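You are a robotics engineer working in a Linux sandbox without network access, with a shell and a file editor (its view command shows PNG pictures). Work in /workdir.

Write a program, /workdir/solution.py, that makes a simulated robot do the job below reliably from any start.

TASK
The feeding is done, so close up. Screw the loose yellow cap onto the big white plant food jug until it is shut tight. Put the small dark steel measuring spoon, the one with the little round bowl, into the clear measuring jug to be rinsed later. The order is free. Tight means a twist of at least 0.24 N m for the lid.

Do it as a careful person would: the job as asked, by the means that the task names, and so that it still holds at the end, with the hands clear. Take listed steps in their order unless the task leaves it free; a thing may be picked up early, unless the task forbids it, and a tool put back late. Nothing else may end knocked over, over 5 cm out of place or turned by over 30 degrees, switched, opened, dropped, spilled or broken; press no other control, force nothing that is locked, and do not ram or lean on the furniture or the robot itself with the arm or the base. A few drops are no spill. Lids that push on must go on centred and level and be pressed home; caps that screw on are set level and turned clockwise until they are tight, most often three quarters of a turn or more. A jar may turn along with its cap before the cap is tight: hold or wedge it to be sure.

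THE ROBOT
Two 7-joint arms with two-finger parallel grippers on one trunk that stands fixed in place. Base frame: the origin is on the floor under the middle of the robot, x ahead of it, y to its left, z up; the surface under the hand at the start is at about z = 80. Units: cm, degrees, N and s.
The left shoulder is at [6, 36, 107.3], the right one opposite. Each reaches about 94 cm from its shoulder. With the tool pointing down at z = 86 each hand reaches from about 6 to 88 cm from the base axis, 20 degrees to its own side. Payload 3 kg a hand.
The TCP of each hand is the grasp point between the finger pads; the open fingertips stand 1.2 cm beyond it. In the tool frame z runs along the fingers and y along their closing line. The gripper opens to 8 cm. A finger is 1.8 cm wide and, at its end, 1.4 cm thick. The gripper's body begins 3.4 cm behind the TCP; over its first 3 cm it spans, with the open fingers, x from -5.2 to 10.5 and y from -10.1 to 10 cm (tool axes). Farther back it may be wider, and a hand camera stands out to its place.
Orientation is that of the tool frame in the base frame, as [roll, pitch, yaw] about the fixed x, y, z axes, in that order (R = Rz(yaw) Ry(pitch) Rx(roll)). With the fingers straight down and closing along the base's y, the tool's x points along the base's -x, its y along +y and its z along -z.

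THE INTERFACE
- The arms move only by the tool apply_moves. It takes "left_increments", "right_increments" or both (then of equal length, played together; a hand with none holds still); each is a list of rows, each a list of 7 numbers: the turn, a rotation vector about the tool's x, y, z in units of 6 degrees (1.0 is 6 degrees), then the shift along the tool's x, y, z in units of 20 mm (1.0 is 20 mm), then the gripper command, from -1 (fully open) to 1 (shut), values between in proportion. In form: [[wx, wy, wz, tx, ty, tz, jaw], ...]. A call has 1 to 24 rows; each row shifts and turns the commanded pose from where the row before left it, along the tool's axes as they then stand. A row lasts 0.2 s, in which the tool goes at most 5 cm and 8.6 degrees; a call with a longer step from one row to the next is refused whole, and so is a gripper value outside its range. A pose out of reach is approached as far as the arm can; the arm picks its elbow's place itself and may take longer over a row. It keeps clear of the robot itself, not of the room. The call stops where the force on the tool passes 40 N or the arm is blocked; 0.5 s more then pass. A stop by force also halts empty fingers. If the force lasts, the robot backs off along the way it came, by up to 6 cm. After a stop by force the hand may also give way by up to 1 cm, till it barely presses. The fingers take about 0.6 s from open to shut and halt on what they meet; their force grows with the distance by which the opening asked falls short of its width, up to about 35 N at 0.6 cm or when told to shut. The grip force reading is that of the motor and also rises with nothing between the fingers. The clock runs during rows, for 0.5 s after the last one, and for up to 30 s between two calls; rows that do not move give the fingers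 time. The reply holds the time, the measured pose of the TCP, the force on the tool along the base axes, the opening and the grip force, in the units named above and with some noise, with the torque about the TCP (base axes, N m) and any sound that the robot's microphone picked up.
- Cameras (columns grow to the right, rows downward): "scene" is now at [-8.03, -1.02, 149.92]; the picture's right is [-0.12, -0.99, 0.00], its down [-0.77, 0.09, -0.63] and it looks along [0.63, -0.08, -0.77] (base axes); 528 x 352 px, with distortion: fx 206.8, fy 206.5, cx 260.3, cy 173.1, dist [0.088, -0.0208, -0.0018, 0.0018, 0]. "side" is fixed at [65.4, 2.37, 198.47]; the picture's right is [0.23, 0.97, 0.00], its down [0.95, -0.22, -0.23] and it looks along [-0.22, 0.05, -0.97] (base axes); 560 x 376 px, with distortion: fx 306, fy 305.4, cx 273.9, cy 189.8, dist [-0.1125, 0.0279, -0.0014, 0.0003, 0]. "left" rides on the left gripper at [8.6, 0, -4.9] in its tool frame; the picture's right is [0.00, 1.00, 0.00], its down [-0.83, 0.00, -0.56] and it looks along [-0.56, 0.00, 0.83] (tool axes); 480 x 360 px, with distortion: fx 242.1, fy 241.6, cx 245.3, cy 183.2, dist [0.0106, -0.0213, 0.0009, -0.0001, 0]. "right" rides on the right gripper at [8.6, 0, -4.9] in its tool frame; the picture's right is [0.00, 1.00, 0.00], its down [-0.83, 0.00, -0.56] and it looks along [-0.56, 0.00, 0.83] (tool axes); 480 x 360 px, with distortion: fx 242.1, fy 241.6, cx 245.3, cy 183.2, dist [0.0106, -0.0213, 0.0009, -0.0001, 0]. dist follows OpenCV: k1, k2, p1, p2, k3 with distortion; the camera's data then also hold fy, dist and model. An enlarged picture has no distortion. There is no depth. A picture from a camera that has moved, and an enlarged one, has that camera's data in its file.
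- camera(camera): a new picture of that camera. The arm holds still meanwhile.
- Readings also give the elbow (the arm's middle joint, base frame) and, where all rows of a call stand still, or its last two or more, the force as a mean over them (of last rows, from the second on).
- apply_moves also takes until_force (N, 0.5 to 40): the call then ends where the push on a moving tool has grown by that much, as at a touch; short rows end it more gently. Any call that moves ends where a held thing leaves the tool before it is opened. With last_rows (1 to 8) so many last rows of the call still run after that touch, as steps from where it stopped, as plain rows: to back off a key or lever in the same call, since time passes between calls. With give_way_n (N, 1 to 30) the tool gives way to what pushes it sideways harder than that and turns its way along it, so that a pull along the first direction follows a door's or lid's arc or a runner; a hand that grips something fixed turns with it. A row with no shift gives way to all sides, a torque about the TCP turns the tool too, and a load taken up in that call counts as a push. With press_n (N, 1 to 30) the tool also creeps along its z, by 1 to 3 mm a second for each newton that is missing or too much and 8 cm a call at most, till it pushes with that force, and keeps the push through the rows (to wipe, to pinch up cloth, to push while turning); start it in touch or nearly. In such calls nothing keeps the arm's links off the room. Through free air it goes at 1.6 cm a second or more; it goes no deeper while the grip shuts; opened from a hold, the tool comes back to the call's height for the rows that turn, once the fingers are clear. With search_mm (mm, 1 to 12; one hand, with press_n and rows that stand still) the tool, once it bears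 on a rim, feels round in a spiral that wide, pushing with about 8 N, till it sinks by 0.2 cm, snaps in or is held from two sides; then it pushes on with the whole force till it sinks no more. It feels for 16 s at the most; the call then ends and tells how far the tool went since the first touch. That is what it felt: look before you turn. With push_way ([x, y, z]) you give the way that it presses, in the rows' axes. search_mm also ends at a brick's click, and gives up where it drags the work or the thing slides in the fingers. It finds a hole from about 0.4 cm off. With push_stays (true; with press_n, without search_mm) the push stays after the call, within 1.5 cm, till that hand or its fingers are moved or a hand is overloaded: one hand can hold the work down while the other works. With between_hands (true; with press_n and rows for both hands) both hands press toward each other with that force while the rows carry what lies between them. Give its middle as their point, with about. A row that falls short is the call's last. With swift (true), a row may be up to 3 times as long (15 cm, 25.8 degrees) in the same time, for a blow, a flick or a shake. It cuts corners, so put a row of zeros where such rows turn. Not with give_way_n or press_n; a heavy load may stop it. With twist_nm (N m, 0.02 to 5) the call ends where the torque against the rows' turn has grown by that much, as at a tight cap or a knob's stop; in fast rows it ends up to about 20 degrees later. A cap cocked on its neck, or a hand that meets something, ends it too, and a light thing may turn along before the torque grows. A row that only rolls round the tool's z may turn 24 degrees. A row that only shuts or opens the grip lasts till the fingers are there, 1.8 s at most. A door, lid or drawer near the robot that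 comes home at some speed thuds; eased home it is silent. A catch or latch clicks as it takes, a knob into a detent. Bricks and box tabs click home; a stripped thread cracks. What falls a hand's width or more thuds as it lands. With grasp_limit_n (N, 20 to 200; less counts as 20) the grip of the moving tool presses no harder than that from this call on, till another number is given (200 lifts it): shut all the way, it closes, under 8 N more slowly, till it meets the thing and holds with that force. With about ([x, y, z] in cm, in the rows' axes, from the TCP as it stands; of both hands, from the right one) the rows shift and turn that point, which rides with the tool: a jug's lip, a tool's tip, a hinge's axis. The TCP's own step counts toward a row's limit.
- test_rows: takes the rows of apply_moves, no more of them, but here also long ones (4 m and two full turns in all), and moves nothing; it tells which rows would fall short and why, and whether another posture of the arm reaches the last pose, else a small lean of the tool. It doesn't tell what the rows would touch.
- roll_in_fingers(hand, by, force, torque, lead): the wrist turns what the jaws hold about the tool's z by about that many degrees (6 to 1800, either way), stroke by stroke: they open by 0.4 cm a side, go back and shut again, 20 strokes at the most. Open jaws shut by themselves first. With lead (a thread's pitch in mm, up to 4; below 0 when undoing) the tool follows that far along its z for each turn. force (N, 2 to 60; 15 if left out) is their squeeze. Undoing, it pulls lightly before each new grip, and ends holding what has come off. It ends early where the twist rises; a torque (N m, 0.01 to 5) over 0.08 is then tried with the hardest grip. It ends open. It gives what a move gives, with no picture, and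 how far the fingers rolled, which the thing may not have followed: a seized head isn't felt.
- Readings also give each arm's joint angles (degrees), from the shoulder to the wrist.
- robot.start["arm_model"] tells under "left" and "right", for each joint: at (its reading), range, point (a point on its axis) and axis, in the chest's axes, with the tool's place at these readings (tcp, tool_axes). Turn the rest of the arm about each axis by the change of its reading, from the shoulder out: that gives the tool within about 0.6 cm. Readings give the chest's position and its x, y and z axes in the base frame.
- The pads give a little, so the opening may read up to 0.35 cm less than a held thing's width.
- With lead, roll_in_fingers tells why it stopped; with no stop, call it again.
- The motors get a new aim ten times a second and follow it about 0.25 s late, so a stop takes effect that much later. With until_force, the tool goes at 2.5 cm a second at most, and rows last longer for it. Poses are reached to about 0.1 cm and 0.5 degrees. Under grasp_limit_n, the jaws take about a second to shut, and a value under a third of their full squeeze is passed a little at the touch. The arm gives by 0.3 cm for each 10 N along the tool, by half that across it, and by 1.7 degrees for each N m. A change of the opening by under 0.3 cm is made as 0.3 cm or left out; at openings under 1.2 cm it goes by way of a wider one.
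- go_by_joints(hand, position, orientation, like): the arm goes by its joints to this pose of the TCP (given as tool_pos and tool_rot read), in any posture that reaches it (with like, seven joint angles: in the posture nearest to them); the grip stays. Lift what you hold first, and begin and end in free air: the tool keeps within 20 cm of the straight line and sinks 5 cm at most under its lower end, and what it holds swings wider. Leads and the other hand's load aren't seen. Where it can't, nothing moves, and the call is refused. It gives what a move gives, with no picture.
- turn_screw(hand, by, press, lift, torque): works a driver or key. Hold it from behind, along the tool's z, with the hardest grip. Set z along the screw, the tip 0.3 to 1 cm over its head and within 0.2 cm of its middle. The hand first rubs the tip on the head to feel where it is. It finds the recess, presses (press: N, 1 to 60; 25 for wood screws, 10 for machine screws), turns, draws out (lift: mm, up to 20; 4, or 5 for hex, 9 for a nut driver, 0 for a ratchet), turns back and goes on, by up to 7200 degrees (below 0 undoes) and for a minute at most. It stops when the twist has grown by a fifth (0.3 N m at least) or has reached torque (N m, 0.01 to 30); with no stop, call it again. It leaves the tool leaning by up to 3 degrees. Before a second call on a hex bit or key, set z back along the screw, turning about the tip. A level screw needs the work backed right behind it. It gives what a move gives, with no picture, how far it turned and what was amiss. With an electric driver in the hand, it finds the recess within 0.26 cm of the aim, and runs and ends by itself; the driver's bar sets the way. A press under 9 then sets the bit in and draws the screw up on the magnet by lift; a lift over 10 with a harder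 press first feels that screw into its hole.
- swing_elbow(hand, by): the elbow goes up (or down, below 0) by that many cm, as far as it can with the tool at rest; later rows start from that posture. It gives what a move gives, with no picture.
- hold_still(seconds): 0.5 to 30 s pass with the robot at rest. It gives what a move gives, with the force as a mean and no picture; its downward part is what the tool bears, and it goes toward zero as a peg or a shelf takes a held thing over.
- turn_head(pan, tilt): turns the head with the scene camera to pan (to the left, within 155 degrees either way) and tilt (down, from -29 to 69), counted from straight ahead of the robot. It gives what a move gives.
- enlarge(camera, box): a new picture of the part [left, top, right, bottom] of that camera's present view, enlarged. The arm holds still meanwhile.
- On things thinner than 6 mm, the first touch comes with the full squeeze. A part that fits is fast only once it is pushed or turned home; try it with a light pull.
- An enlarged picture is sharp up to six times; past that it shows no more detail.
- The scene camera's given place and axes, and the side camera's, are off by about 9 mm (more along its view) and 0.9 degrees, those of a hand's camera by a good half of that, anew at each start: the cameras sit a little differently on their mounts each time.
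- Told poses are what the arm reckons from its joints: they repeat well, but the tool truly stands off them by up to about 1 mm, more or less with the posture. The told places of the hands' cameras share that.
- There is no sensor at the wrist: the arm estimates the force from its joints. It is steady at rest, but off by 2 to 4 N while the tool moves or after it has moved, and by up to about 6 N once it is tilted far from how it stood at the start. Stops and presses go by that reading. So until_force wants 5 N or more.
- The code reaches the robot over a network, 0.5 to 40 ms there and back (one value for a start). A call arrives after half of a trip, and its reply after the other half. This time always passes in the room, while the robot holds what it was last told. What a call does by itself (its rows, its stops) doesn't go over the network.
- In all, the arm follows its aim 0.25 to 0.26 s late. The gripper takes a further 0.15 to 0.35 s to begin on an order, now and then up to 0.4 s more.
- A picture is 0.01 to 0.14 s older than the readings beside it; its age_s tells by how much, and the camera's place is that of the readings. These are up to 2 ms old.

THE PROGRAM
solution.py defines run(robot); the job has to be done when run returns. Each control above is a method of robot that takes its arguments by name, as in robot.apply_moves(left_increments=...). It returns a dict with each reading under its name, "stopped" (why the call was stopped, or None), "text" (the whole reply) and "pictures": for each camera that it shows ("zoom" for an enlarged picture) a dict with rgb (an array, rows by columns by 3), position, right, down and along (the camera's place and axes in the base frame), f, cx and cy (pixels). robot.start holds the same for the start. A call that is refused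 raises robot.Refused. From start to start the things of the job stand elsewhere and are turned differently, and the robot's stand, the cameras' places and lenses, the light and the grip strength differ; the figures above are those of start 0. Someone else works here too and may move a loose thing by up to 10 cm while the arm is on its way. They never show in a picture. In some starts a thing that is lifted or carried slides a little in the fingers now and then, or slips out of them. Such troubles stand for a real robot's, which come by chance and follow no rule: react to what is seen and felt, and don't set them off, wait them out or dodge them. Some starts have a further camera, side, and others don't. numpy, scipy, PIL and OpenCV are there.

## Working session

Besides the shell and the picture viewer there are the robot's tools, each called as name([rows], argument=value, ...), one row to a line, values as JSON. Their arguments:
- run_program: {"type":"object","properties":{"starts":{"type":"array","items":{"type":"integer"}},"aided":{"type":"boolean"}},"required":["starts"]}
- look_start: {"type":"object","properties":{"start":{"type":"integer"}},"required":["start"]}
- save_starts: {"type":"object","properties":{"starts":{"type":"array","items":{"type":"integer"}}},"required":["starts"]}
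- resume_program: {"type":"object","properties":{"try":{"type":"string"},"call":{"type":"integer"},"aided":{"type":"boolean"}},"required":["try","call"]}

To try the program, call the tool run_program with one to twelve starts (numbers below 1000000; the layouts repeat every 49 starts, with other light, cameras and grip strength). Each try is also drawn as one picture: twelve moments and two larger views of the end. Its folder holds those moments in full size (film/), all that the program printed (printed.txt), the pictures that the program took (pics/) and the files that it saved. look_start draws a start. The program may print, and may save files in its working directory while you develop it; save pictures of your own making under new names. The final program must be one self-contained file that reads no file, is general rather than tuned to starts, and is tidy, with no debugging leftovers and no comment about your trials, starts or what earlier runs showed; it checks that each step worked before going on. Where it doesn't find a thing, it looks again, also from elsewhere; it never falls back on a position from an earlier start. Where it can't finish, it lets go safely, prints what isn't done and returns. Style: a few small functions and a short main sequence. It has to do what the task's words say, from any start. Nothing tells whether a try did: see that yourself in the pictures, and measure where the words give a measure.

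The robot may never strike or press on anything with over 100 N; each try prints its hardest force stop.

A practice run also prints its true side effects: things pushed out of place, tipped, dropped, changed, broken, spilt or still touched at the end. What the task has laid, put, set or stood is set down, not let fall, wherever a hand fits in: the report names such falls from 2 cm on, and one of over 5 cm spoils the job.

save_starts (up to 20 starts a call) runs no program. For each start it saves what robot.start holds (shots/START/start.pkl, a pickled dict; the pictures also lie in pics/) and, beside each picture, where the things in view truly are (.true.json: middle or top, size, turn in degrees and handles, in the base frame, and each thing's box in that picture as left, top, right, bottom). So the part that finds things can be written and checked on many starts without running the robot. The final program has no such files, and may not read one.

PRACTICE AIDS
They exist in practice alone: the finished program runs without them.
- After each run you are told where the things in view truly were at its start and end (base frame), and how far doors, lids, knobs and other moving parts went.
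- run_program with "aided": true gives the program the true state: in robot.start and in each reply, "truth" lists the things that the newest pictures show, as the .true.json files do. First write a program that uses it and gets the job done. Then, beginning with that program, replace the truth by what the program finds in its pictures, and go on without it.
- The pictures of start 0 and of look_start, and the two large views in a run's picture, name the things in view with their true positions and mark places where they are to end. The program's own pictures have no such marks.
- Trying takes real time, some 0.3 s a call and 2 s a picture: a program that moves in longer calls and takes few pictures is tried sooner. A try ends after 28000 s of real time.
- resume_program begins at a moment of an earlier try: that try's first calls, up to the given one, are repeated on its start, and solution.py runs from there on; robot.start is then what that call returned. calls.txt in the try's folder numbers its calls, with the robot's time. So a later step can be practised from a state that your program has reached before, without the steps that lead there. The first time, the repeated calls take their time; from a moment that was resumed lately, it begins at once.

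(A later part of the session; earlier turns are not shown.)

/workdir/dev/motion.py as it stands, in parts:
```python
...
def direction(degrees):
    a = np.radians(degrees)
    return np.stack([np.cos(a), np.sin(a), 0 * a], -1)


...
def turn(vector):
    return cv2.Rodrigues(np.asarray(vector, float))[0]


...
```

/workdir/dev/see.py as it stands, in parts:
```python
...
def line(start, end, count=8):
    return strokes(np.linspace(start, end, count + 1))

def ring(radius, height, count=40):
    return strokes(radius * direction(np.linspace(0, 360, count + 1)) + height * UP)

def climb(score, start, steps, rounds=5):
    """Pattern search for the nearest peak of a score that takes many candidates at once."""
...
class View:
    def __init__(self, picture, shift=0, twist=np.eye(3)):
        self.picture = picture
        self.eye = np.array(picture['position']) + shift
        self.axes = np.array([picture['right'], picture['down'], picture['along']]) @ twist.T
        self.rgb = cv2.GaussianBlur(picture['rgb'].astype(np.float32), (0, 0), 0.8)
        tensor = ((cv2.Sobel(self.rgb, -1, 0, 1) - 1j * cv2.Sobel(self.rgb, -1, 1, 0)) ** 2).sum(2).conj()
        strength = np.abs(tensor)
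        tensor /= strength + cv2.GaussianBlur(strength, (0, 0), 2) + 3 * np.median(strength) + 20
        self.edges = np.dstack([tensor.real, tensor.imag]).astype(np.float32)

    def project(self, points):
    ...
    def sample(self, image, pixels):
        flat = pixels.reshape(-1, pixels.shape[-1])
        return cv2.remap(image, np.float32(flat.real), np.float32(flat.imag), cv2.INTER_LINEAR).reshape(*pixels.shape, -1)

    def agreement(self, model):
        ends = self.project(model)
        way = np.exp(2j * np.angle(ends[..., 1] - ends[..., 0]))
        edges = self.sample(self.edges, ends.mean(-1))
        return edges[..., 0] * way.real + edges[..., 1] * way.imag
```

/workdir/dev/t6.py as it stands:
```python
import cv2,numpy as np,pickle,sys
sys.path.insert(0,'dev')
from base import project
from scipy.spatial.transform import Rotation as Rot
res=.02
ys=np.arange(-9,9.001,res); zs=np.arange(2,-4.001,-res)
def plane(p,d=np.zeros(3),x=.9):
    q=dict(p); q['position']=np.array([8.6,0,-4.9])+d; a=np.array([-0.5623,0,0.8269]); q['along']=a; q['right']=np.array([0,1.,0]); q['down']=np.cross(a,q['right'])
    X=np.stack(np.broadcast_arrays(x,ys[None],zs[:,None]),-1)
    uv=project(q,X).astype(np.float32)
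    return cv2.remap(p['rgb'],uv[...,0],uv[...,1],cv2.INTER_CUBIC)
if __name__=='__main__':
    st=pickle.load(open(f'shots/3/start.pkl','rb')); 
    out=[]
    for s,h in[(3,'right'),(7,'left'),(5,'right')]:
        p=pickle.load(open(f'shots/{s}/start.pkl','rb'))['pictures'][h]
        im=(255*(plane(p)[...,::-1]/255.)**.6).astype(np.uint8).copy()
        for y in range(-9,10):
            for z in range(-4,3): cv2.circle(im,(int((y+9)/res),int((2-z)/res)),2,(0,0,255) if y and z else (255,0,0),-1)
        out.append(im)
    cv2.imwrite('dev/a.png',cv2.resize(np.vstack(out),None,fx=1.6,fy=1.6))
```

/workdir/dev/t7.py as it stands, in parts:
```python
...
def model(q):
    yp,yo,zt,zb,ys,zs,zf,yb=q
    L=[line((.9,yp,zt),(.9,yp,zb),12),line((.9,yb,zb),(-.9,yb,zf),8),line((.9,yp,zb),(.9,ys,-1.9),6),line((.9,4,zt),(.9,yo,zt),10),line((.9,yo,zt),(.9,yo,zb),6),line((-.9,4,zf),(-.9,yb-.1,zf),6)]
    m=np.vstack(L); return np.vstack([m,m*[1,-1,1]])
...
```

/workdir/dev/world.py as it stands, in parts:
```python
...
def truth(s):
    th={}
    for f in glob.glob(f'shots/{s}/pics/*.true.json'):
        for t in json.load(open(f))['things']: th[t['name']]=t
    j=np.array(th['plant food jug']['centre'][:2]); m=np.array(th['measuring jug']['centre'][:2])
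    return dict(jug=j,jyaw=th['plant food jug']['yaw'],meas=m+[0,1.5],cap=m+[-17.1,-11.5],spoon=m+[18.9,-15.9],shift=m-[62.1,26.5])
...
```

View /workdir/dev/a.png

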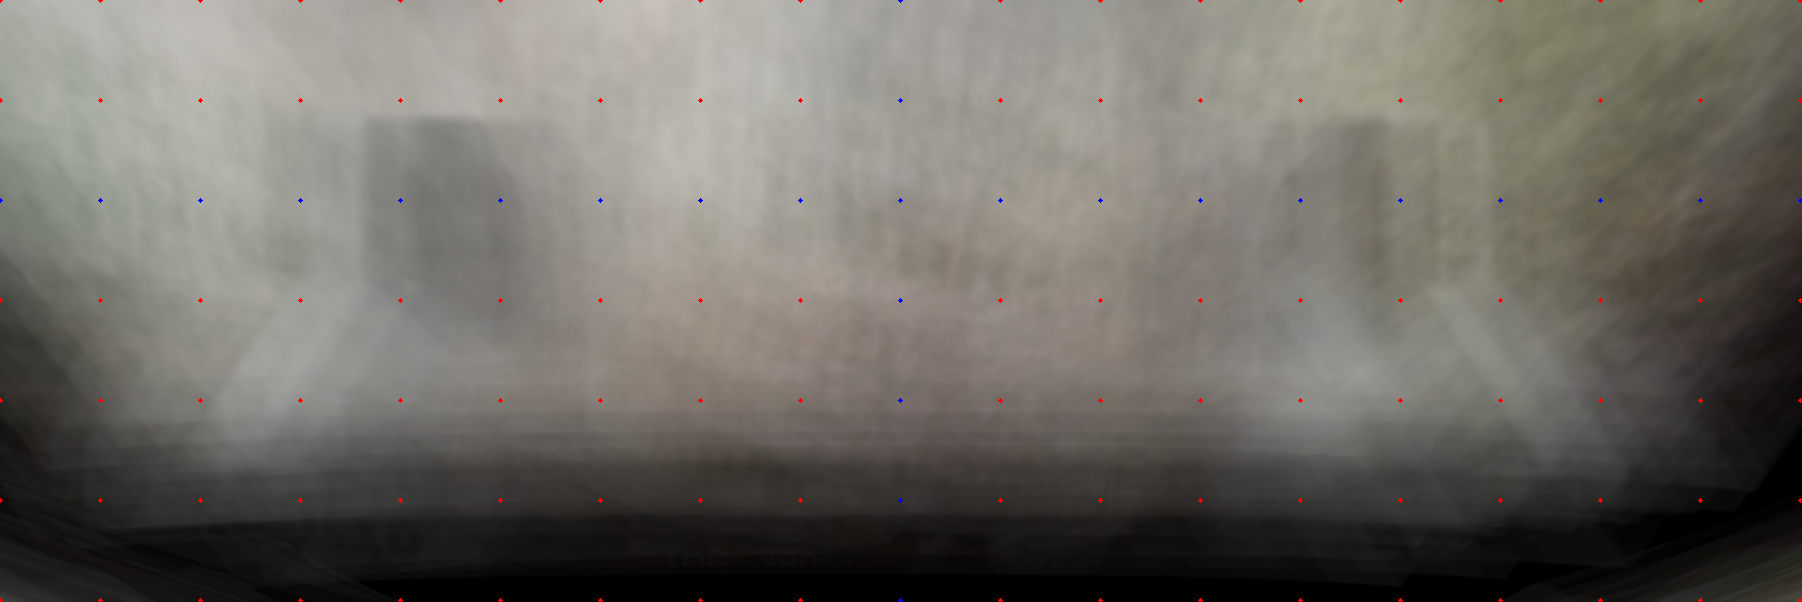

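```bash
cd /workdir && sed -i 's/\.sum(2)\.conj()/.sum(2)/' dev/see.py && python3 dev/t7.py
```

```text
66.34531474113464
[ 5.05  5.6   0.82 -0.85  5.8   0.   -0.85  5.  ] mean [-0.299 -0.046  0.43   0.051] sd [0.4  0.33 0.52 0.49] score [0.26 0.32 0.37 0.45]
[ 5.081  5.579  0.719 -0.844  5.552  0.256 -0.846  4.987] mean [-0.299 -0.046  0.45   0.088] sd [0.39 0.33 0.52 0.45] score [0.27 0.42 0.51 0.59]
[ 5.081  5.579  0.719 -0.844  5.552  0.258 -0.846  4.987] mean [-0.299 -0.046  0.45   0.088] sd [0.39 0.33 0.52 0.45] score [0.27 0.42 0.51 0.59]
[ 5.081  5.579  0.719 -0.844  5.552  0.258 -0.846  4.987] mean [-0.299 -0.046  0.45   0.088] sd [0.39 0.33 0.52 0.45] score [0.27 0.42 0.51 0.59]
[[-0.12  0.6   1.28  0.82]
 [-0.4   0.18  1.4  -0.51]
 [-0.53 -0.01 -0.65  0.39]
 [-0.27  0.06  0.06  1.21]
 [-0.2   0.21  0.2   2.2 ]
 [ 0.49 -0.21 -0.95 -0.55]
 [ 0.15 -0.14  0.02  0.64]
 [-0.14 -0.18  0.45  0.22]]
[[ 0.154 -0.021 -0.094]
 [-0.021  0.111  0.019]
 [-0.094  0.019  0.277]]
```

View /workdir/dev/a.png

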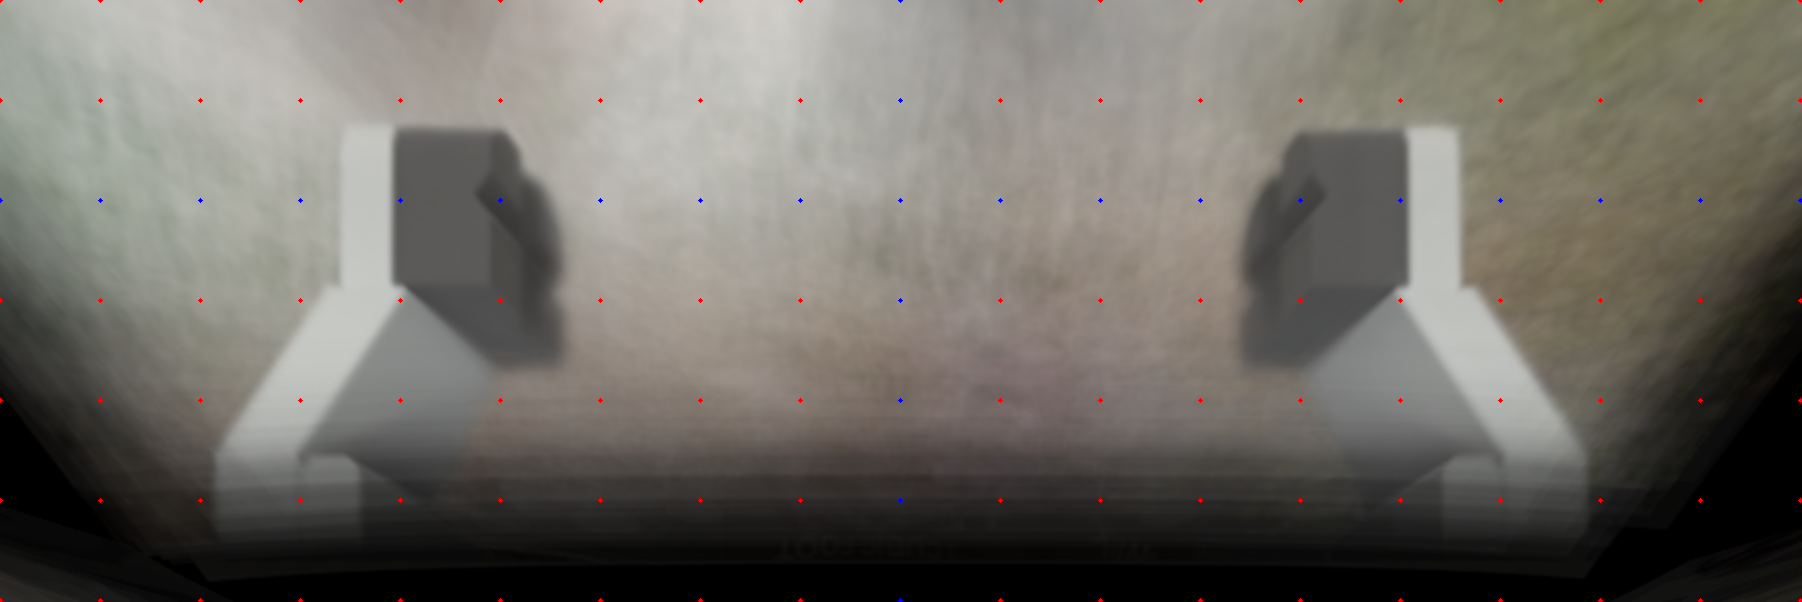

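```bash
cd /workdir && cat >> dev/see.py <<'E'


FINGER = np.vstack([line((.88, 4.9, .96), (.88, 4.9, -.55), 12), line((.88, 4.82, -.55), (-.88, 4.82, -.55)),
                    line((.88, 4.83, -.55), (.88, 5.53, -1.7), 6), line((.88, 4, .96), (.88, 5.38, .96), 10),
                    line((.88, 5.38, .96), (.88, 5.38, -.55), 6), line((-.88, 4, -.55), (-.88, 4.7, -.55), 6)])

def mount_error(picture, tcp, R):
    """Where the open fingers show in a hand's picture tells how its camera really sits: a shift and a twist."""
    view, fingers = View(picture), np.vstack([FINGER, FINGER * [1, -1, 1]])
    eye, along = (view.eye - tcp) @ R, view.axes[2] @ R

    def score(errors):
        twists = Rotation.from_rotvec(np.radians(errors[:, 3:]) * along).as_matrix()
        seen = eye + np.einsum('nmki,nij->nmkj', fingers - eye - errors[:, None, None, :3], twists)
        return view.agreement(tcp + seen @ R.T).mean(-1)
    grid = np.array(list(itertools.product(*[np.arange(-1.5, 1.51, 0.12)] * 3, [0])))
    error, fit = max((climb(score, grid[i], [.06, .06, .06, .5]) for i in np.argsort(-score(grid))[:5]), key=lambda peak: peak[1])
    return error, fit
E
cat > dev/t8.py <<'E'
import sys,pickle,time; sys.path.insert(0,'dev')
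from see import *
from world import truth
a=np.array([-0.5623,0,0.8269]); r=np.array([0,1.,0]); A=np.array([r,np.cross(a,r),a])
def toolpose(p):
    R=np.array([p['right'],p['down'],p['along']]).T@A
    return np.array(p['position'])-R@[8.6,0,-4.9],R
def cal(p,e):
    t,R=toolpose(p); return View(p,R@e[:3],turn(np.radians(e[3])*np.array(p['along'])))
if __name__=='__main__':
  for s in (1,4,7,8,9,12,18,36,42,43,46,48):
    L=pickle.load(open(f'runs/014_start{s}/log.pkl','rb')); T=truth(s)
    for cam,box,p,tr in L:
        if cam=='scene' or box: continue
        e,fit=mount_error(p,*toolpose(p)); out=f'{s} {cam} {np.round(e,2)} {fit:.2f}'
        for k,M in(('jug',ring(1.9,106.8)),('cap',ring(2.4,82.2))):
          for v in (View(p),cal(p,e)):
            g=np.arange(-2,2.01,.1); G=np.array(list(itertools.product(g,g)))+T[k]
            sc=lambda c:v.agreement(M+np.c_[c,0*c[:,0]][:,None,None]).mean(-1)
            b,f=climb(sc,G[sc(G).argmax()],[.05,.05]); out+=f' | {k} {np.round(b-T[k],2)} {f:.2f}' if f>.3 else ' |'
        print(out)
E
python3 dev/t8.py
```

```text
1 right [ 0.68 -0.26 -0.27 -0.28] 0.48 | jug [1.4  0.26] 0.59 | jug [0.76 0.02] 0.58 | cap [ 1.   -0.32] 0.53 | cap [0.37 0.48] 0.54
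1 left [-0.03  0.02  0.25  0.31] 0.50 | | | cap [ 0.44 -0.7 ] 0.55 | cap [ 0.28 -0.53] 0.55
1 left [-0.04  0.    0.27  0.22] 0.54 | | | cap [ 0.26 -0.46] 0.56 | cap [ 0.28 -0.37] 0.55
1 right [ 0.68 -0.25 -0.27 -0.16] 0.52 | jug [1.24 1.5 ] 0.48 | jug [0.73 0.94] 0.47 | cap [0.86 0.48] 0.61 | cap [0.42 0.37] 0.62
4 right [-0.58  0.03  1.   -0.41] 0.49 | jug [-0.27  0.06] 0.39 | jug [-0.23 -0.11] 0.51 | |
4 left [-0.13  0.84 -0.44  0.19] 0.53 | | | cap [-0.45 -0.62] 0.49 | cap [-0.3   0.04] 0.50
4 left [-0.14  0.84 -0.43  0.16] 0.52 | | | cap [-0.07 -0.02] 0.48 | cap [0.06 0.78] 0.48
4 right [-0.59  0.03  1.   -0.31] 0.54 | jug [-0.18  0.3 ] 0.43 | jug [-0.46  0.88] 0.53 | cap [-0.56  0.61] 0.41 | cap [-0.6   0.67] 0.40
7 right [-0.58 -0.22  0.74 -0.03] 0.58 | jug [-0.09 -0.1 ] 0.43 | jug [ 0.02 -0.99] 0.54 | |
7 left [-0.12  0.45  0.01  1.09] 0.56 | jug [ 0.04 -0.22] 0.42 | jug [-0.24  0.5 ] 0.43 | cap [-0.11 -0.71] 0.50 | cap [-0.15 -0.01] 0.50
7 left [-0.12  0.44  0.01  1.  ] 0.56 | jug [ 0.31 -0.47] 0.39 | jug [0.38 0.21] 0.40 | cap [-0.12 -1.38] 0.41 | cap [ 0.14 -0.48] 0.41
7 right [-0.58 -0.21  0.74  0.  ] 0.59 | jug [-0.23  0.23] 0.56 | jug [-0.27 -0.2 ] 0.54 | |
8 right [ 0.33  0.6  -0.75  0.16] 0.53 | jug [-0.77 -0.62] 0.59 | jug [-0.46 -0.02] 0.63 | cap [-0.08 -0.75] 0.56 | cap [0.08 0.04] 0.58
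8 left [ 0.05 -0.52 -0.59  0.09] 0.54 | | | cap [0.07 0.64] 0.56 | cap [ 0.23 -0.23] 0.57
8 left [ 0.05 -0.51 -0.58  0.19] 0.51 | | | cap [0.2  0.19] 0.50 | cap [ 0.21 -0.47] 0.52
8 right [ 0.36  0.59 -0.76  0.09] 0.45 | | | cap [-0.45 -0.7 ] 0.43 | cap [-0.25 -0.21] 0.44
9 right [-0.06  0.14 -1.08  0.12] 0.55 | jug [-0.48  0.36] 0.58 | jug [0.03 0.29] 0.53 | cap [-0.8  -0.57] 0.53 | cap [-0.17  0.08] 0.55
9 left [-0.28  0.2   0.13  0.34] 0.54 | | | cap [-0.62 -0.81] 0.46 | cap [-0.51 -0.44] 0.46
9 left [-0.28  0.18  0.14  0.22] 0.54 | | | cap [-0.6  -0.43] 0.53 | cap [-0.32 -0.17] 0.52
9 right [-0.06  0.14 -1.08  0.16] 0.56 | jug [-0.7  1.7] 0.58 | jug [-0.16  1.15] 0.53 | cap [-0.99 -0.35] 0.60 | cap [-0.31  0.02] 0.62
12 right [ 0.03  0.18 -0.32 -0.88] 0.58 | jug [ 0.16 -0.36] 0.63 | jug [ 0.21 -0.3 ] 0.60 | cap [ 0.29 -0.92] 0.57 | cap [-0.15 -0.62] 0.57
12 left [-0.52  0.09  0.24 -0.25] 0.51 | | | cap [-1.02  0.39] 0.47 | cap [-0.52  0.49] 0.48
12 left [-0.52  0.08  0.24 -0.28] 0.52 | | | cap [-1.04  0.04] 0.54 | cap [-0.54 -0.06] 0.52
12 right [ 0.04  0.19 -0.32 -0.81] 0.58 | jug [-0.43  0.33] 0.44 | jug [0.04 1.22] 0.44 | cap [-0.15 -0.75] 0.46 | cap [-0.25 -0.5 ] 0.46
18 right [-0.38 -0.09  0.86 -0.25] 0.52 | jug [ 0.53 -0.12] 0.59 | jug [ 0.57 -0.42] 0.64 | cap [ 0.52 -0.07] 0.47 | cap [ 0.32 -0.46] 0.46
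18 left [-0.07  0.38  0.09 -0.19] 0.51 | | | cap [ 0.63 -0.31] 0.50 | cap [0.77 0.08] 0.49
18 left [-0.07  0.36  0.11 -0.25] 0.54 | | | cap [ 0.47 -0.51] 0.47 | cap [ 0.59 -0.23] 0.47
18 right [-0.38 -0.09  0.86 -0.22] 0.55 | jug [0.18 0.1 ] 0.51 | jug [0.2  0.39] 0.60 | cap [ 0.05 -0.04] 0.43 | cap [-0.05 -0.11] 0.42
36 right [-0.11  0.27  0.01  0.44] 0.57 | jug [ 0.36 -1.42] 0.56 | jug [ 0.67 -1.04] 0.57 | cap [-0.5  -0.44] 0.58 | cap [-0.14 -0.16] 0.58
36 left [-0.06  0.03 -0.43  0.16] 0.51 | | | cap [-0.59  0.72] 0.50 | cap [-0.46  0.73] 0.50
36 left [-0.06  0.02 -0.44  0.06] 0.53 | | | cap [-0.56 -0.29] 0.51 | cap [-0.47 -0.19] 0.52
36 right [-0.1   0.27  0.01  0.44] 0.57 | jug [ 0.36 -0.82] 0.59 | jug [ 0.53 -0.43] 0.59 | cap [-0.44 -0.57] 0.43 | cap [-0.22 -0.29] 0.42
42 right [ 0.34 -0.07  0.21  0.41] 0.51 | jug [-0.24  0.  ] 0.48 | jug [-0.58 -0.16] 0.47 | cap [ 0.   -0.01] 0.53 | cap [-0.16 -0.09] 0.53
42 left [-0.51 -0.06  0.81 -0.06] 0.52 | | | cap [0.19 0.93] 0.48 | cap [0.25 1.05] 0.49
42 left [-0.52 -0.07  0.81 -0.16] 0.53 | jug [-0.37  2.18] 0.40 | | cap [-0.01  0.38] 0.59 | cap [0.33 0.1 ] 0.58
42 right [ 0.33 -0.06  0.21  0.44] 0.58 | jug [-0.28  0.92] 0.42 | jug [-0.77  0.73] 0.42 | cap [0.18 0.25] 0.56 | cap [-0.07  0.14] 0.56
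43 right [ 0.44  0.11 -0.19 -0.16] 0.54 | jug [-0.22 -1.23] 0.52 | jug [-0.44 -0.86] 0.50 | cap [ 0.64 -0.6 ] 0.54 | cap [ 0.3  -0.22] 0.55
43 left [0.05 0.63 0.51 0.28] 0.54 | jug [ 0.35 -0.14] 0.47 | jug [-0.17  0.94] 0.53 | cap [ 0.63 -0.44] 0.50 | cap [0.35 0.3 ] 0.50
43 left [0.05 0.62 0.51 0.19] 0.58 | jug [ 0.24 -0.41] 0.46 | jug [-0.02  0.48] 0.58 | cap [ 0.59 -0.95] 0.48 | cap [ 0.5  -0.36] 0.47
43 right [ 0.44  0.12 -0.18 -0.06] 0.52 | jug [-0.29 -0.18] 0.54 | jug [-0.39 -0.05] 0.53 | cap [ 0.59 -0.26] 0.55 | cap [0.34 0.  ] 0.55
46 right [ 0.4  -0.17 -0.01  0.97] 0.53 | jug [-0.5 -0.6] 0.49 | jug [-0.62 -0.8 ] 0.48 | |
46 left [ 0.71 -0.4  -0.54  0.12] 0.52 | | | cap [0.2  0.88] 0.50 | cap [-0.2   0.14] 0.52
46 left [ 0.71 -0.41 -0.53  0.  ] 0.49 | jug [0.38 2.08] 0.59 | jug [-0.21  1.08] 0.52 | cap [0.52 0.89] 0.47 | cap [-0.15 -0.09] 0.49
46 right [ 0.4  -0.16 -0.01  1.03] 0.55 | jug [-0.44  0.49] 0.51 | jug [-0.85  0.09] 0.49 | cap [-0.46 -0.19] 0.56 | cap [-0.73 -0.41] 0.57
48 right [-0.07 -0.22 -0.1   0.25] 0.59 | jug [-0.66 -0.2 ] 0.53 | jug [-0.5  -0.46] 0.52 | cap [ 0.08 -0.19] 0.58 | cap [ 0.23 -0.41] 0.58
48 left [-0.67  0.6   0.03  0.  ] 0.56 | | | cap [-0.49 -1.18] 0.53 | cap [ 0.11 -0.36] 0.52
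48 left [-0.66  0.6   0.03  0.03] 0.53 | | | cap [-0.54 -0.94] 0.56 | cap [ 0.12 -0.27] 0.56
48 right [-0.07 -0.22 -0.1   0.22] 0.55 | jug [ 0.27 -0.36] 0.31 | jug [ 0.35 -0.67] 0.31 | cap [ 0.06 -0.22] 0.53 | cap [ 0.15 -0.47] 0.53
```

```bash
cd /workdir && cat > dev/t9.py <<'E'
import sys,pickle,time; sys.path.insert(0,'dev')
from see import *
from world import truth
from base import plan
from t8 import *
# averaged plan views around the spoon and jug, aligned on their rings
acc={k:[] for k in('spoon','jug','jugbase','meas','measb')}
def ortho(v,c,z,yaw,half,res):
    g=np.arange(-half,half+1e-6,res); X=c[None,None]+g[None,:,None]*direction(yaw)[:2]-g[:,None,None]*direction(yaw+90)[:2]
    X=np.dstack([X,np.full(X.shape[:2],z)]); return v.sample(v.picture['rgb'],v.project(X))
ims=[]
for s in (1,4,7,8,9,12,18,36,42,43,46,48):
    L=pickle.load(open(f'runs/014_start{s}/log.pkl','rb')); T=truth(s)
    for i,(cam,box,p,tr) in enumerate(L):
        v=View(p)
        def loc(M,c):
            g=np.arange(-2.5,2.51,.1); G=np.array(list(itertools.product(g,g)))+c
            sc=lambda c:v.agreement(M+np.c_[c,0*c[:,0]][:,None,None]).mean(-1)
            return climb(sc,G[sc(G).argmax()],[.05,.05])
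        b,f=loc(ring(1.95,81.9),T['spoon']+4.1*direction(-25)[:2])
        if f>.42: acc['spoon'].append(ortho(v,b,81.3,-25,12,.04))
        b,f=loc(ring(1.9,106.8),T['jug'])
        if f>.4 and i==3: acc['jug'].append(ortho(v,T['jug'],101,T['jyaw'],12,.04))
        if i==2: acc['jugbase'].append(ortho(v,T['jug'],80.3,T['jyaw'],12,.04))
        b,f=loc(np.vstack([ring(5.85,94.6),ring(4.3,80.3)]),T['meas'])
        if f>.25: acc['meas'].append(ortho(v,b,94.6,0,12,.04)); acc['measb'].append(ortho(v,b,80.3,0,12,.04))
for k,a in acc.items():
    print(k,len(a)); a=np.array(a,float); w=(a.sum(-1,keepdims=True)>0)
    im=(a.sum(0)/np.maximum(w.sum(0),1))[...,::-1]; lo,hi=np.percentile(im,[.5,99.9]); im=np.clip((im-lo)/(hi-lo)*255,0,255).astype(np.uint8).copy()
    for x in range(-12,13,2):
        for y in range(-12,13,2): cv2.circle(im,(300+x*25,300+y*25),1,(0,0,255),-1)
    ims.append(im)
ims.append(ims[0]*0)
cv2.imwrite('dev/a.png',np.vstack([np.hstack(ims[:3]),np.hstack(ims[3:])]))
E
python3 dev/t9.py
```

```text
spoon 57
jug 11
jugbase 12
meas 48
measb 48
```

View /workdir/dev/a.png

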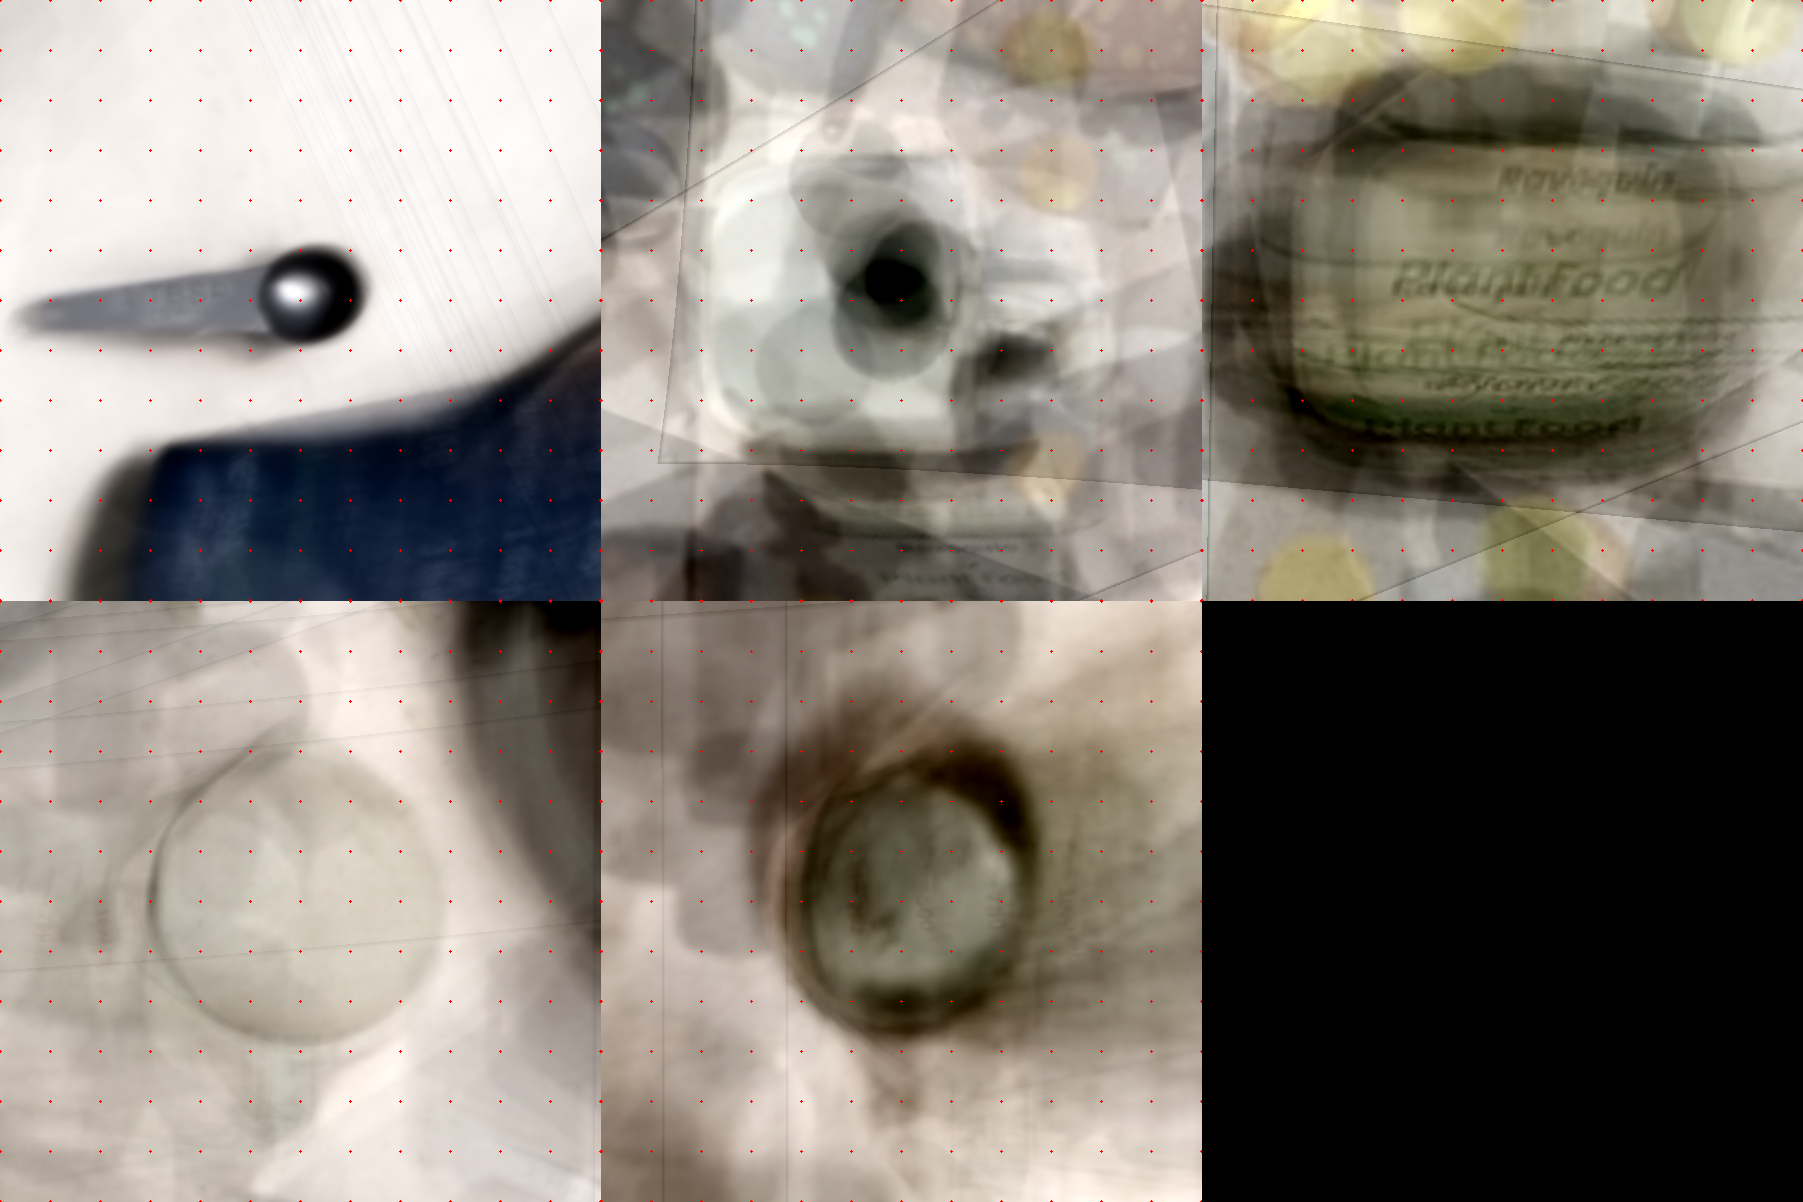

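```bash
cd /workdir && cat >> dev/see.py <<'E'


def placed(model, places):
    """The model's points at each of the places (x, y, yaw)."""
    places = places.reshape(-1, *[1] * (model.ndim - 1), 3)
    flat = (model[..., 0] + 1j * model[..., 1]) * np.exp(1j * np.radians(places[..., 2])) + places[..., 0] + 1j * places[..., 1]
    return np.stack(np.broadcast_arrays(flat.real, flat.imag, model[..., 2]), -1)


def ring_peaks(view, circle, near, span, count):
    """The places within span of near where a level ring fits the picture best."""
    p, (height, width) = view.picture, view.rgb.shape[:2]
    rows, columns = np.mgrid[0:height:2, 0:width:2]
    rays = np.dstack([(columns - p['cx']) / p['f'], (rows - p['cy']) / p['f'], np.ones(rows.shape)]) @ view.axes
    places = (view.eye + rays * (circle[0, 0, 2] - view.eye[2]) / np.minimum(rays[..., 2:], -1e-3)) * [1, 1, 0]
    within = np.abs(places[..., :2] - near[:2]).max(-1) < span
    scores = np.zeros(rows.shape, np.float32)
    for band in range(0, len(rows), 30):
        chosen = within & (rows // 60 == band // 30)
        if chosen.any():
            scores[chosen] = view.agreement(circle + places[chosen][:, None, None]).mean(-1)
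    peaks = (scores == cv2.dilate(scores, np.ones((3, 3)))) & (scores > 0.05)
    return places[peaks][np.argsort(-scores[peaks])[:count]]
E
cat > dev/t10.py <<'E'
import sys,pickle,time; sys.path.insert(0,'dev')
from see import *
from world import truth
RING=dict(jug=ring(1.9,106.8,24),cap=ring(2.4,82.2,24),spoon=ring(1.95,81.9,24),meas=np.vstack([ring(5.85,94.6,24),ring(4.3,80.3,16)]))
for s in (1,4,7,8,9,12,18,36,42,43,46,48):
    L=pickle.load(open(f'runs/014_start{s}/log.pkl','rb')); T=truth(s); T['spoon']=T['spoon']+4.1*direction(-25)[:2]
    for i in (2,3,6):
        cam,box,p,tr=L[i]; v=View(p); out=f'{s} {cam}'; t=time.time()
        for k,M in RING.items():
            P=ring_peaks(v,M,np.array([55,0]),45,30)
            S=v.agreement(placed(M,P)).mean(-1); ok=np.linalg.norm(P[:,:2]-T[k],axis=1)<3.5
            out+=f' | {k} '+(f'r{ok.argmax()} {S[ok].max():.2f}' if ok.any() else 'none   ')+f' / {S[~ok].max():.2f}'
        print(out,round(time.time()-t,1))
E
python3 dev/t10.py
```

```text
1 scene | jug r0 0.39 / 0.38 | cap r0 0.52 / 0.29 | spoon r0 0.48 / 0.35 | meas r0 0.27 / 0.18 1.1
1 right | jug r0 0.58 / 0.34 | cap r0 0.53 / 0.31 | spoon r15 0.24 / 0.41 | meas none    / 0.17 0.7
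1 left | jug none    / 0.33 | cap r0 0.55 / 0.30 | spoon r0 0.48 / 0.39 | meas r0 0.26 / 0.14 0.9
4 scene | jug r6 0.29 / 0.38 | cap r0 0.47 / 0.31 | spoon r0 0.44 / 0.40 | meas r0 0.30 / 0.18 0.8
4 right | jug r0 0.39 / 0.27 | cap r6 0.27 / 0.39 | spoon r0 0.47 / 0.37 | meas r0 0.30 / 0.19 0.7
4 left | jug none    / 0.29 | cap r0 0.44 / 0.32 | spoon r0 0.50 / 0.42 | meas r0 0.26 / 0.18 0.9
7 scene | jug r1 0.35 / 0.47 | cap r0 0.58 / 0.27 | spoon r0 0.44 / 0.30 | meas r0 0.23 / 0.16 1.0
7 right | jug r0 0.40 / 0.31 | cap none    / 0.28 | spoon none    / 0.35 | meas none    / 0.17 0.7
7 left | jug r0 0.36 / 0.35 | cap r0 0.41 / 0.32 | spoon r0 0.43 / 0.37 | meas r0 0.27 / 0.16 0.9
8 scene | jug r1 0.39 / 0.43 | cap r0 0.54 / 0.35 | spoon r0 0.46 / 0.40 | meas r0 0.25 / 0.18 1.0
8 right | jug r0 0.58 / 0.36 | cap r0 0.57 / 0.34 | spoon r1 0.44 / 0.47 | meas r20 0.13 / 0.21 0.6
8 left | jug none    / 0.31 | cap r0 0.51 / 0.32 | spoon none    / 0.38 | meas r0 0.28 / 0.20 0.9
9 scene | jug none    / 0.44 | cap r0 0.58 / 0.31 | spoon r0 0.49 / 0.34 | meas r0 0.22 / 0.17 1.0
9 right | jug r0 0.54 / 0.34 | cap r0 0.52 / 0.30 | spoon r0 0.47 / 0.40 | meas none    / 0.18 0.7
9 left | jug none    / 0.27 | cap r0 0.52 / 0.33 | spoon r0 0.52 / 0.36 | meas r0 0.27 / 0.17 0.9
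12 scene | jug r2 0.33 / 0.39 | cap r0 0.55 / 0.31 | spoon r0 0.44 / 0.35 | meas r0 0.25 / 0.19 1.0
12 right | jug r0 0.60 / 0.33 | cap r0 0.53 / 0.31 | spoon none    / 0.41 | meas none    / 0.21 0.7
12 left | jug none    / 0.38 | cap r0 0.52 / 0.31 | spoon r0 0.54 / 0.38 | meas r0 0.27 / 0.16 0.9
18 scene | jug r2 0.38 / 0.41 | cap r0 0.57 / 0.39 | spoon none    / 0.47 | meas r0 0.26 / 0.18 1.0
18 right | jug r0 0.57 / 0.31 | cap r0 0.44 / 0.31 | spoon r0 0.49 / 0.35 | meas r0 0.27 / 0.19 0.7
18 left | jug none    / 0.40 | cap r0 0.46 / 0.32 | spoon r0 0.44 / 0.40 | meas r0 0.25 / 0.17 0.9
36 scene | jug r0 0.52 / 0.30 | cap r0 0.32 / 0.30 | spoon r0 0.38 / 0.35 | meas r0 0.22 / 0.19 0.8
36 right | jug r0 0.53 / 0.34 | cap r0 0.54 / 0.26 | spoon none    / 0.44 | meas none    / 0.21 0.7
36 left | jug none    / 0.33 | cap r0 0.50 / 0.32 | spoon r0 0.48 / 0.45 | meas r0 0.27 / 0.17 0.9
42 scene | jug r1 0.38 / 0.40 | cap r0 0.57 / 0.29 | spoon r0 0.40 / 0.34 | meas r0 0.24 / 0.21 1.0
42 right | jug r0 0.46 / 0.33 | cap r0 0.51 / 0.34 | spoon none    / 0.38 | meas none    / 0.17 0.6
42 left | jug r0 0.39 / 0.34 | cap r0 0.57 / 0.30 | spoon r0 0.46 / 0.41 | meas r0 0.26 / 0.22 0.9
43 scene | jug r2 0.37 / 0.44 | cap r0 0.50 / 0.31 | spoon r1 0.43 / 0.48 | meas r0 0.28 / 0.19 0.8
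43 right | jug r0 0.51 / 0.36 | cap r0 0.54 / 0.32 | spoon none    / 0.47 | meas none    / 0.21 0.7
43 left | jug r0 0.42 / 0.37 | cap r0 0.49 / 0.31 | spoon r0 0.47 / 0.34 | meas r0 0.24 / 0.22 0.9
46 scene | jug r1 0.32 / 0.34 | cap r0 0.55 / 0.33 | spoon r15 0.24 / 0.46 | meas r0 0.28 / 0.22 1.0
46 right | jug r0 0.48 / 0.31 | cap none    / 0.35 | spoon r0 0.44 / 0.39 | meas r0 0.32 / 0.17 0.7
46 left | jug r0 0.51 / 0.28 | cap r0 0.45 / 0.30 | spoon r1 0.48 / 0.50 | meas r0 0.22 / 0.18 0.9
48 scene | jug r2 0.37 / 0.40 | cap r0 0.50 / 0.28 | spoon none    / 0.42 | meas r0 0.32 / 0.17 1.0
48 right | jug r0 0.45 / 0.28 | cap r0 0.57 / 0.31 | spoon r0 0.41 / 0.39 | meas r2 0.17 / 0.23 0.7
48 left | jug none    / 0.33 | cap r0 0.53 / 0.34 | spoon r1 0.38 / 0.43 | meas r0 0.25 / 0.19 0.9
```

```bash
cd /workdir && cat > dev/t11.py <<'E'
import sys,pickle,time,json,glob; sys.path.insert(0,'dev')
from see import *
from world import truth
def crop(v,X,half,models=(),size=300):
    c=v.project(np.array([X]))[0]; h=half*v.picture['f']/np.linalg.norm(X-v.eye); k=size/2/h
    im=cv2.warpAffine(v.picture['rgb'][...,::-1],np.array([[k,0,size/2-k*c.real],[0,k,size/2-k*c.imag]]),(size,size),flags=cv2.INTER_CUBIC)
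    for M in models:
        for q in (v.project(M).mean(-1)-c)*k+size/2*(1+1j): cv2.circle(im,(int(round(q.real)),int(round(q.imag))),1,(0,0,255),-1)
    return im
def sheet(ims,cols,out='dev/a.png'):
    ims=list(ims)
    while len(ims)%cols: ims.append(ims[0]*0)
    cv2.imwrite(out,np.vstack([np.hstack(ims[i:i+cols]) for i in range(0,len(ims),cols)]))
def loc(v,M,c,yaw=0,span=2.5):
    g=np.arange(-span,span+.01,.1); G=np.array(list(itertools.product(g,g,[yaw])))+[*c,0]
    sc=lambda c:v.agreement(placed(M,c)).mean(-1)
    return climb(sc,G[sc(G).argmax()],[.05,.05,0])
if __name__=='__main__':
  ims=[]
  for i in (2,3):
    for s in (1,4,7,8,9,12,18,36,42,43,46,48):
        L=pickle.load(open(f'runs/014_start{s}/log.pkl','rb')); T=truth(s); v=View(L[i][2]); M=ring(1.9,106.8,16)
        b,f=loc(v,M,T['jug']); ims.append(crop(v,np.r_[b[:2],106.3],4.5,[placed(M,b)[0]]))
  sheet(ims,6)
E
python3 dev/t11.py
```

```text
(no output)
```

View /workdir/dev/a.png

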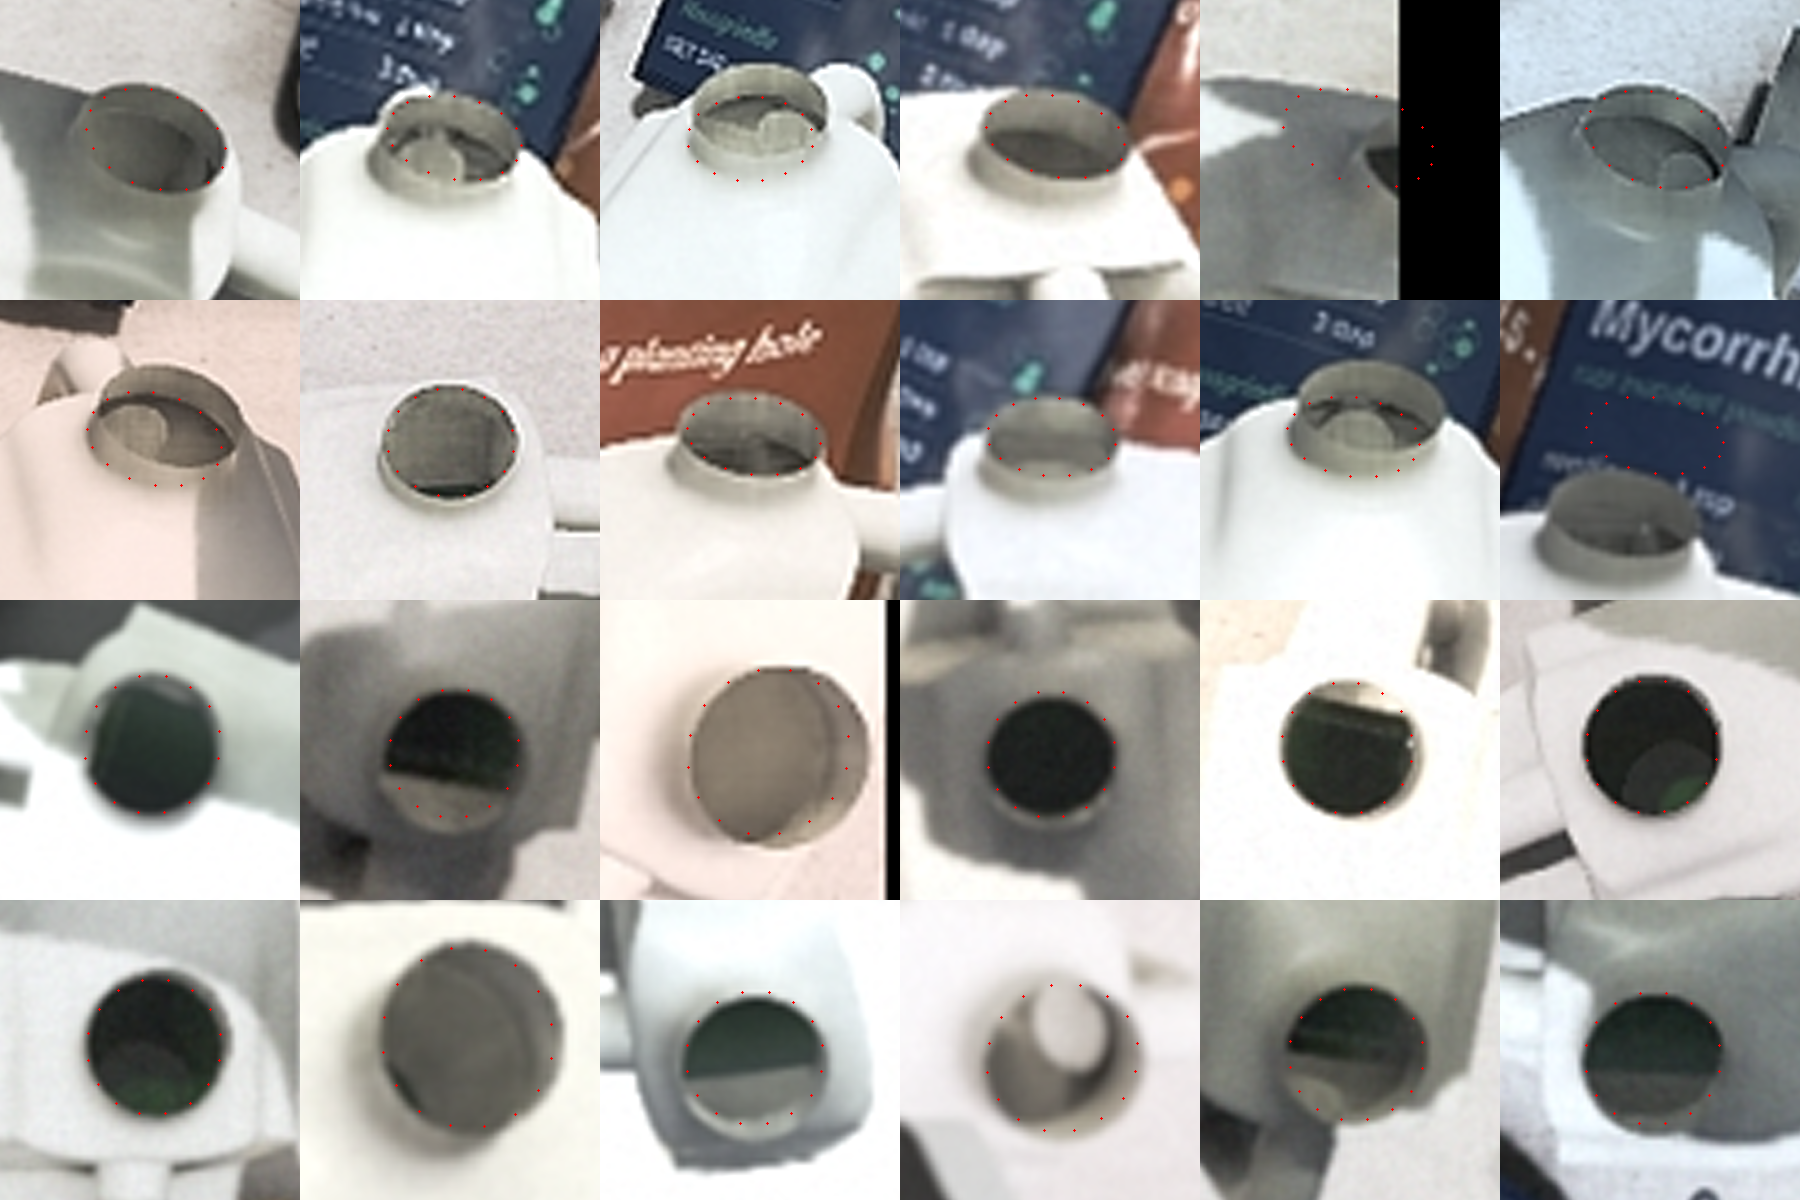

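```bash
cd /workdir && cat > dev/t12.py <<'E'
import sys,pickle,time; sys.path.insert(0,'dev')
from see import *
from world import truth
from t8 import *
from t11 import *
from scipy.optimize import minimize
D=[]
for s in (1,4,7,8,9,12,18,36,42,43,46,48):
    L=pickle.load(open(f'runs/014_start{s}/log.pkl','rb')); T=truth(s); E={}
    T['spoon']=T['spoon']+4.1*direction(-25)[:2]
    for i,(cam,box,p,tr) in enumerate(L):
        if i==0: continue
        if cam!='scene' and cam not in E: E[cam]=mount_error(p,*toolpose(p))[0]
        if cam!='scene' and box: continue
        D.append((s,i,T,View(p) if cam=='scene' else cal(p,E[cam])))
pickle.dump(D,open('/tmp/D.pkl','wb'))
E
python3 dev/t12.py; cat > dev/t13.py <<'E'
import sys,pickle,time; sys.path.insert(0,'dev')
from see import *
from t11 import *
from scipy.optimize import minimize
D=pickle.load(open('/tmp/D.pkl','rb'))
def spoon(q):
    h=line((-1.7,q[1],81.75),(-9.4,q[2],80.3),14); return np.vstack([ring(q[0],81.9,24),h,h*[1,-1,1]])
for key,f,q,thr,yaw in [('jug',lambda q:np.vstack([ring(q[0],106.8),ring(q[1],q[2])]),[1.95,2.0,105.85],.25,0),
   ('cap',lambda q:np.vstack([ring(q[0],82.2),ring(q[1],q[2],20)]),[2.35,2.4,80.1],.3,0),
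   ('meas',lambda q:np.vstack([ring(q[0],q[3],60),ring(q[1],q[2])]),[5.85,4.3,80.3,94.6],.22,0),
   ('spoon',spoon,[1.95,1.25,.7],.33,-21)]:
    q=np.array(q); S=[(v,*loc(v,f(q),T[key],yaw,3)) for s,i,T,v in D]; S=[(v,b) for v,b,x in S if x>thr]
    def tot(q,upd=False):
        M=f(q); r=[climb(lambda c:v.agreement(placed(M,c)).mean(-1),b,[.04,.04,.5 if yaw else 0],2) for v,b in S]
        return r if upd else -np.mean([x[1] for x in r])
    o=minimize(tot,q,method='Nelder-Mead',options=dict(maxfev=70,initial_simplex=q+np.vstack([0*q,np.eye(len(q))*.08])))
    r=tot(o.x,True); print(key,len(S),tot(q),o.fun,o.x.round(2),np.median([x[0][2] for x in r]),np.percentile([x[1] for x in r],[0,10,50,100]).round(2))
E
python3 dev/t13.py
```

```text
jug 42 -0.43867627925388253 -0.4604242922056746 [  2.     2.09 105.67] 0.0 [0.26 0.36 0.48 0.63]
cap 55 -0.49377071852243853 -0.5147678494932184 [ 2.27  2.61 80.83] 0.0 [0.39 0.44 0.52 0.6 ]
meas 54 -0.2775334959510336 -0.3590680414130731 [ 5.88  4.92 80.12 94.65] 0.0 [0.26 0.29 0.36 0.44]
spoon 41 -0.4679531995201912 -0.49261781453504316 [1.96 1.38 0.89] -24.25 [0.32 0.41 0.5  0.55]
```

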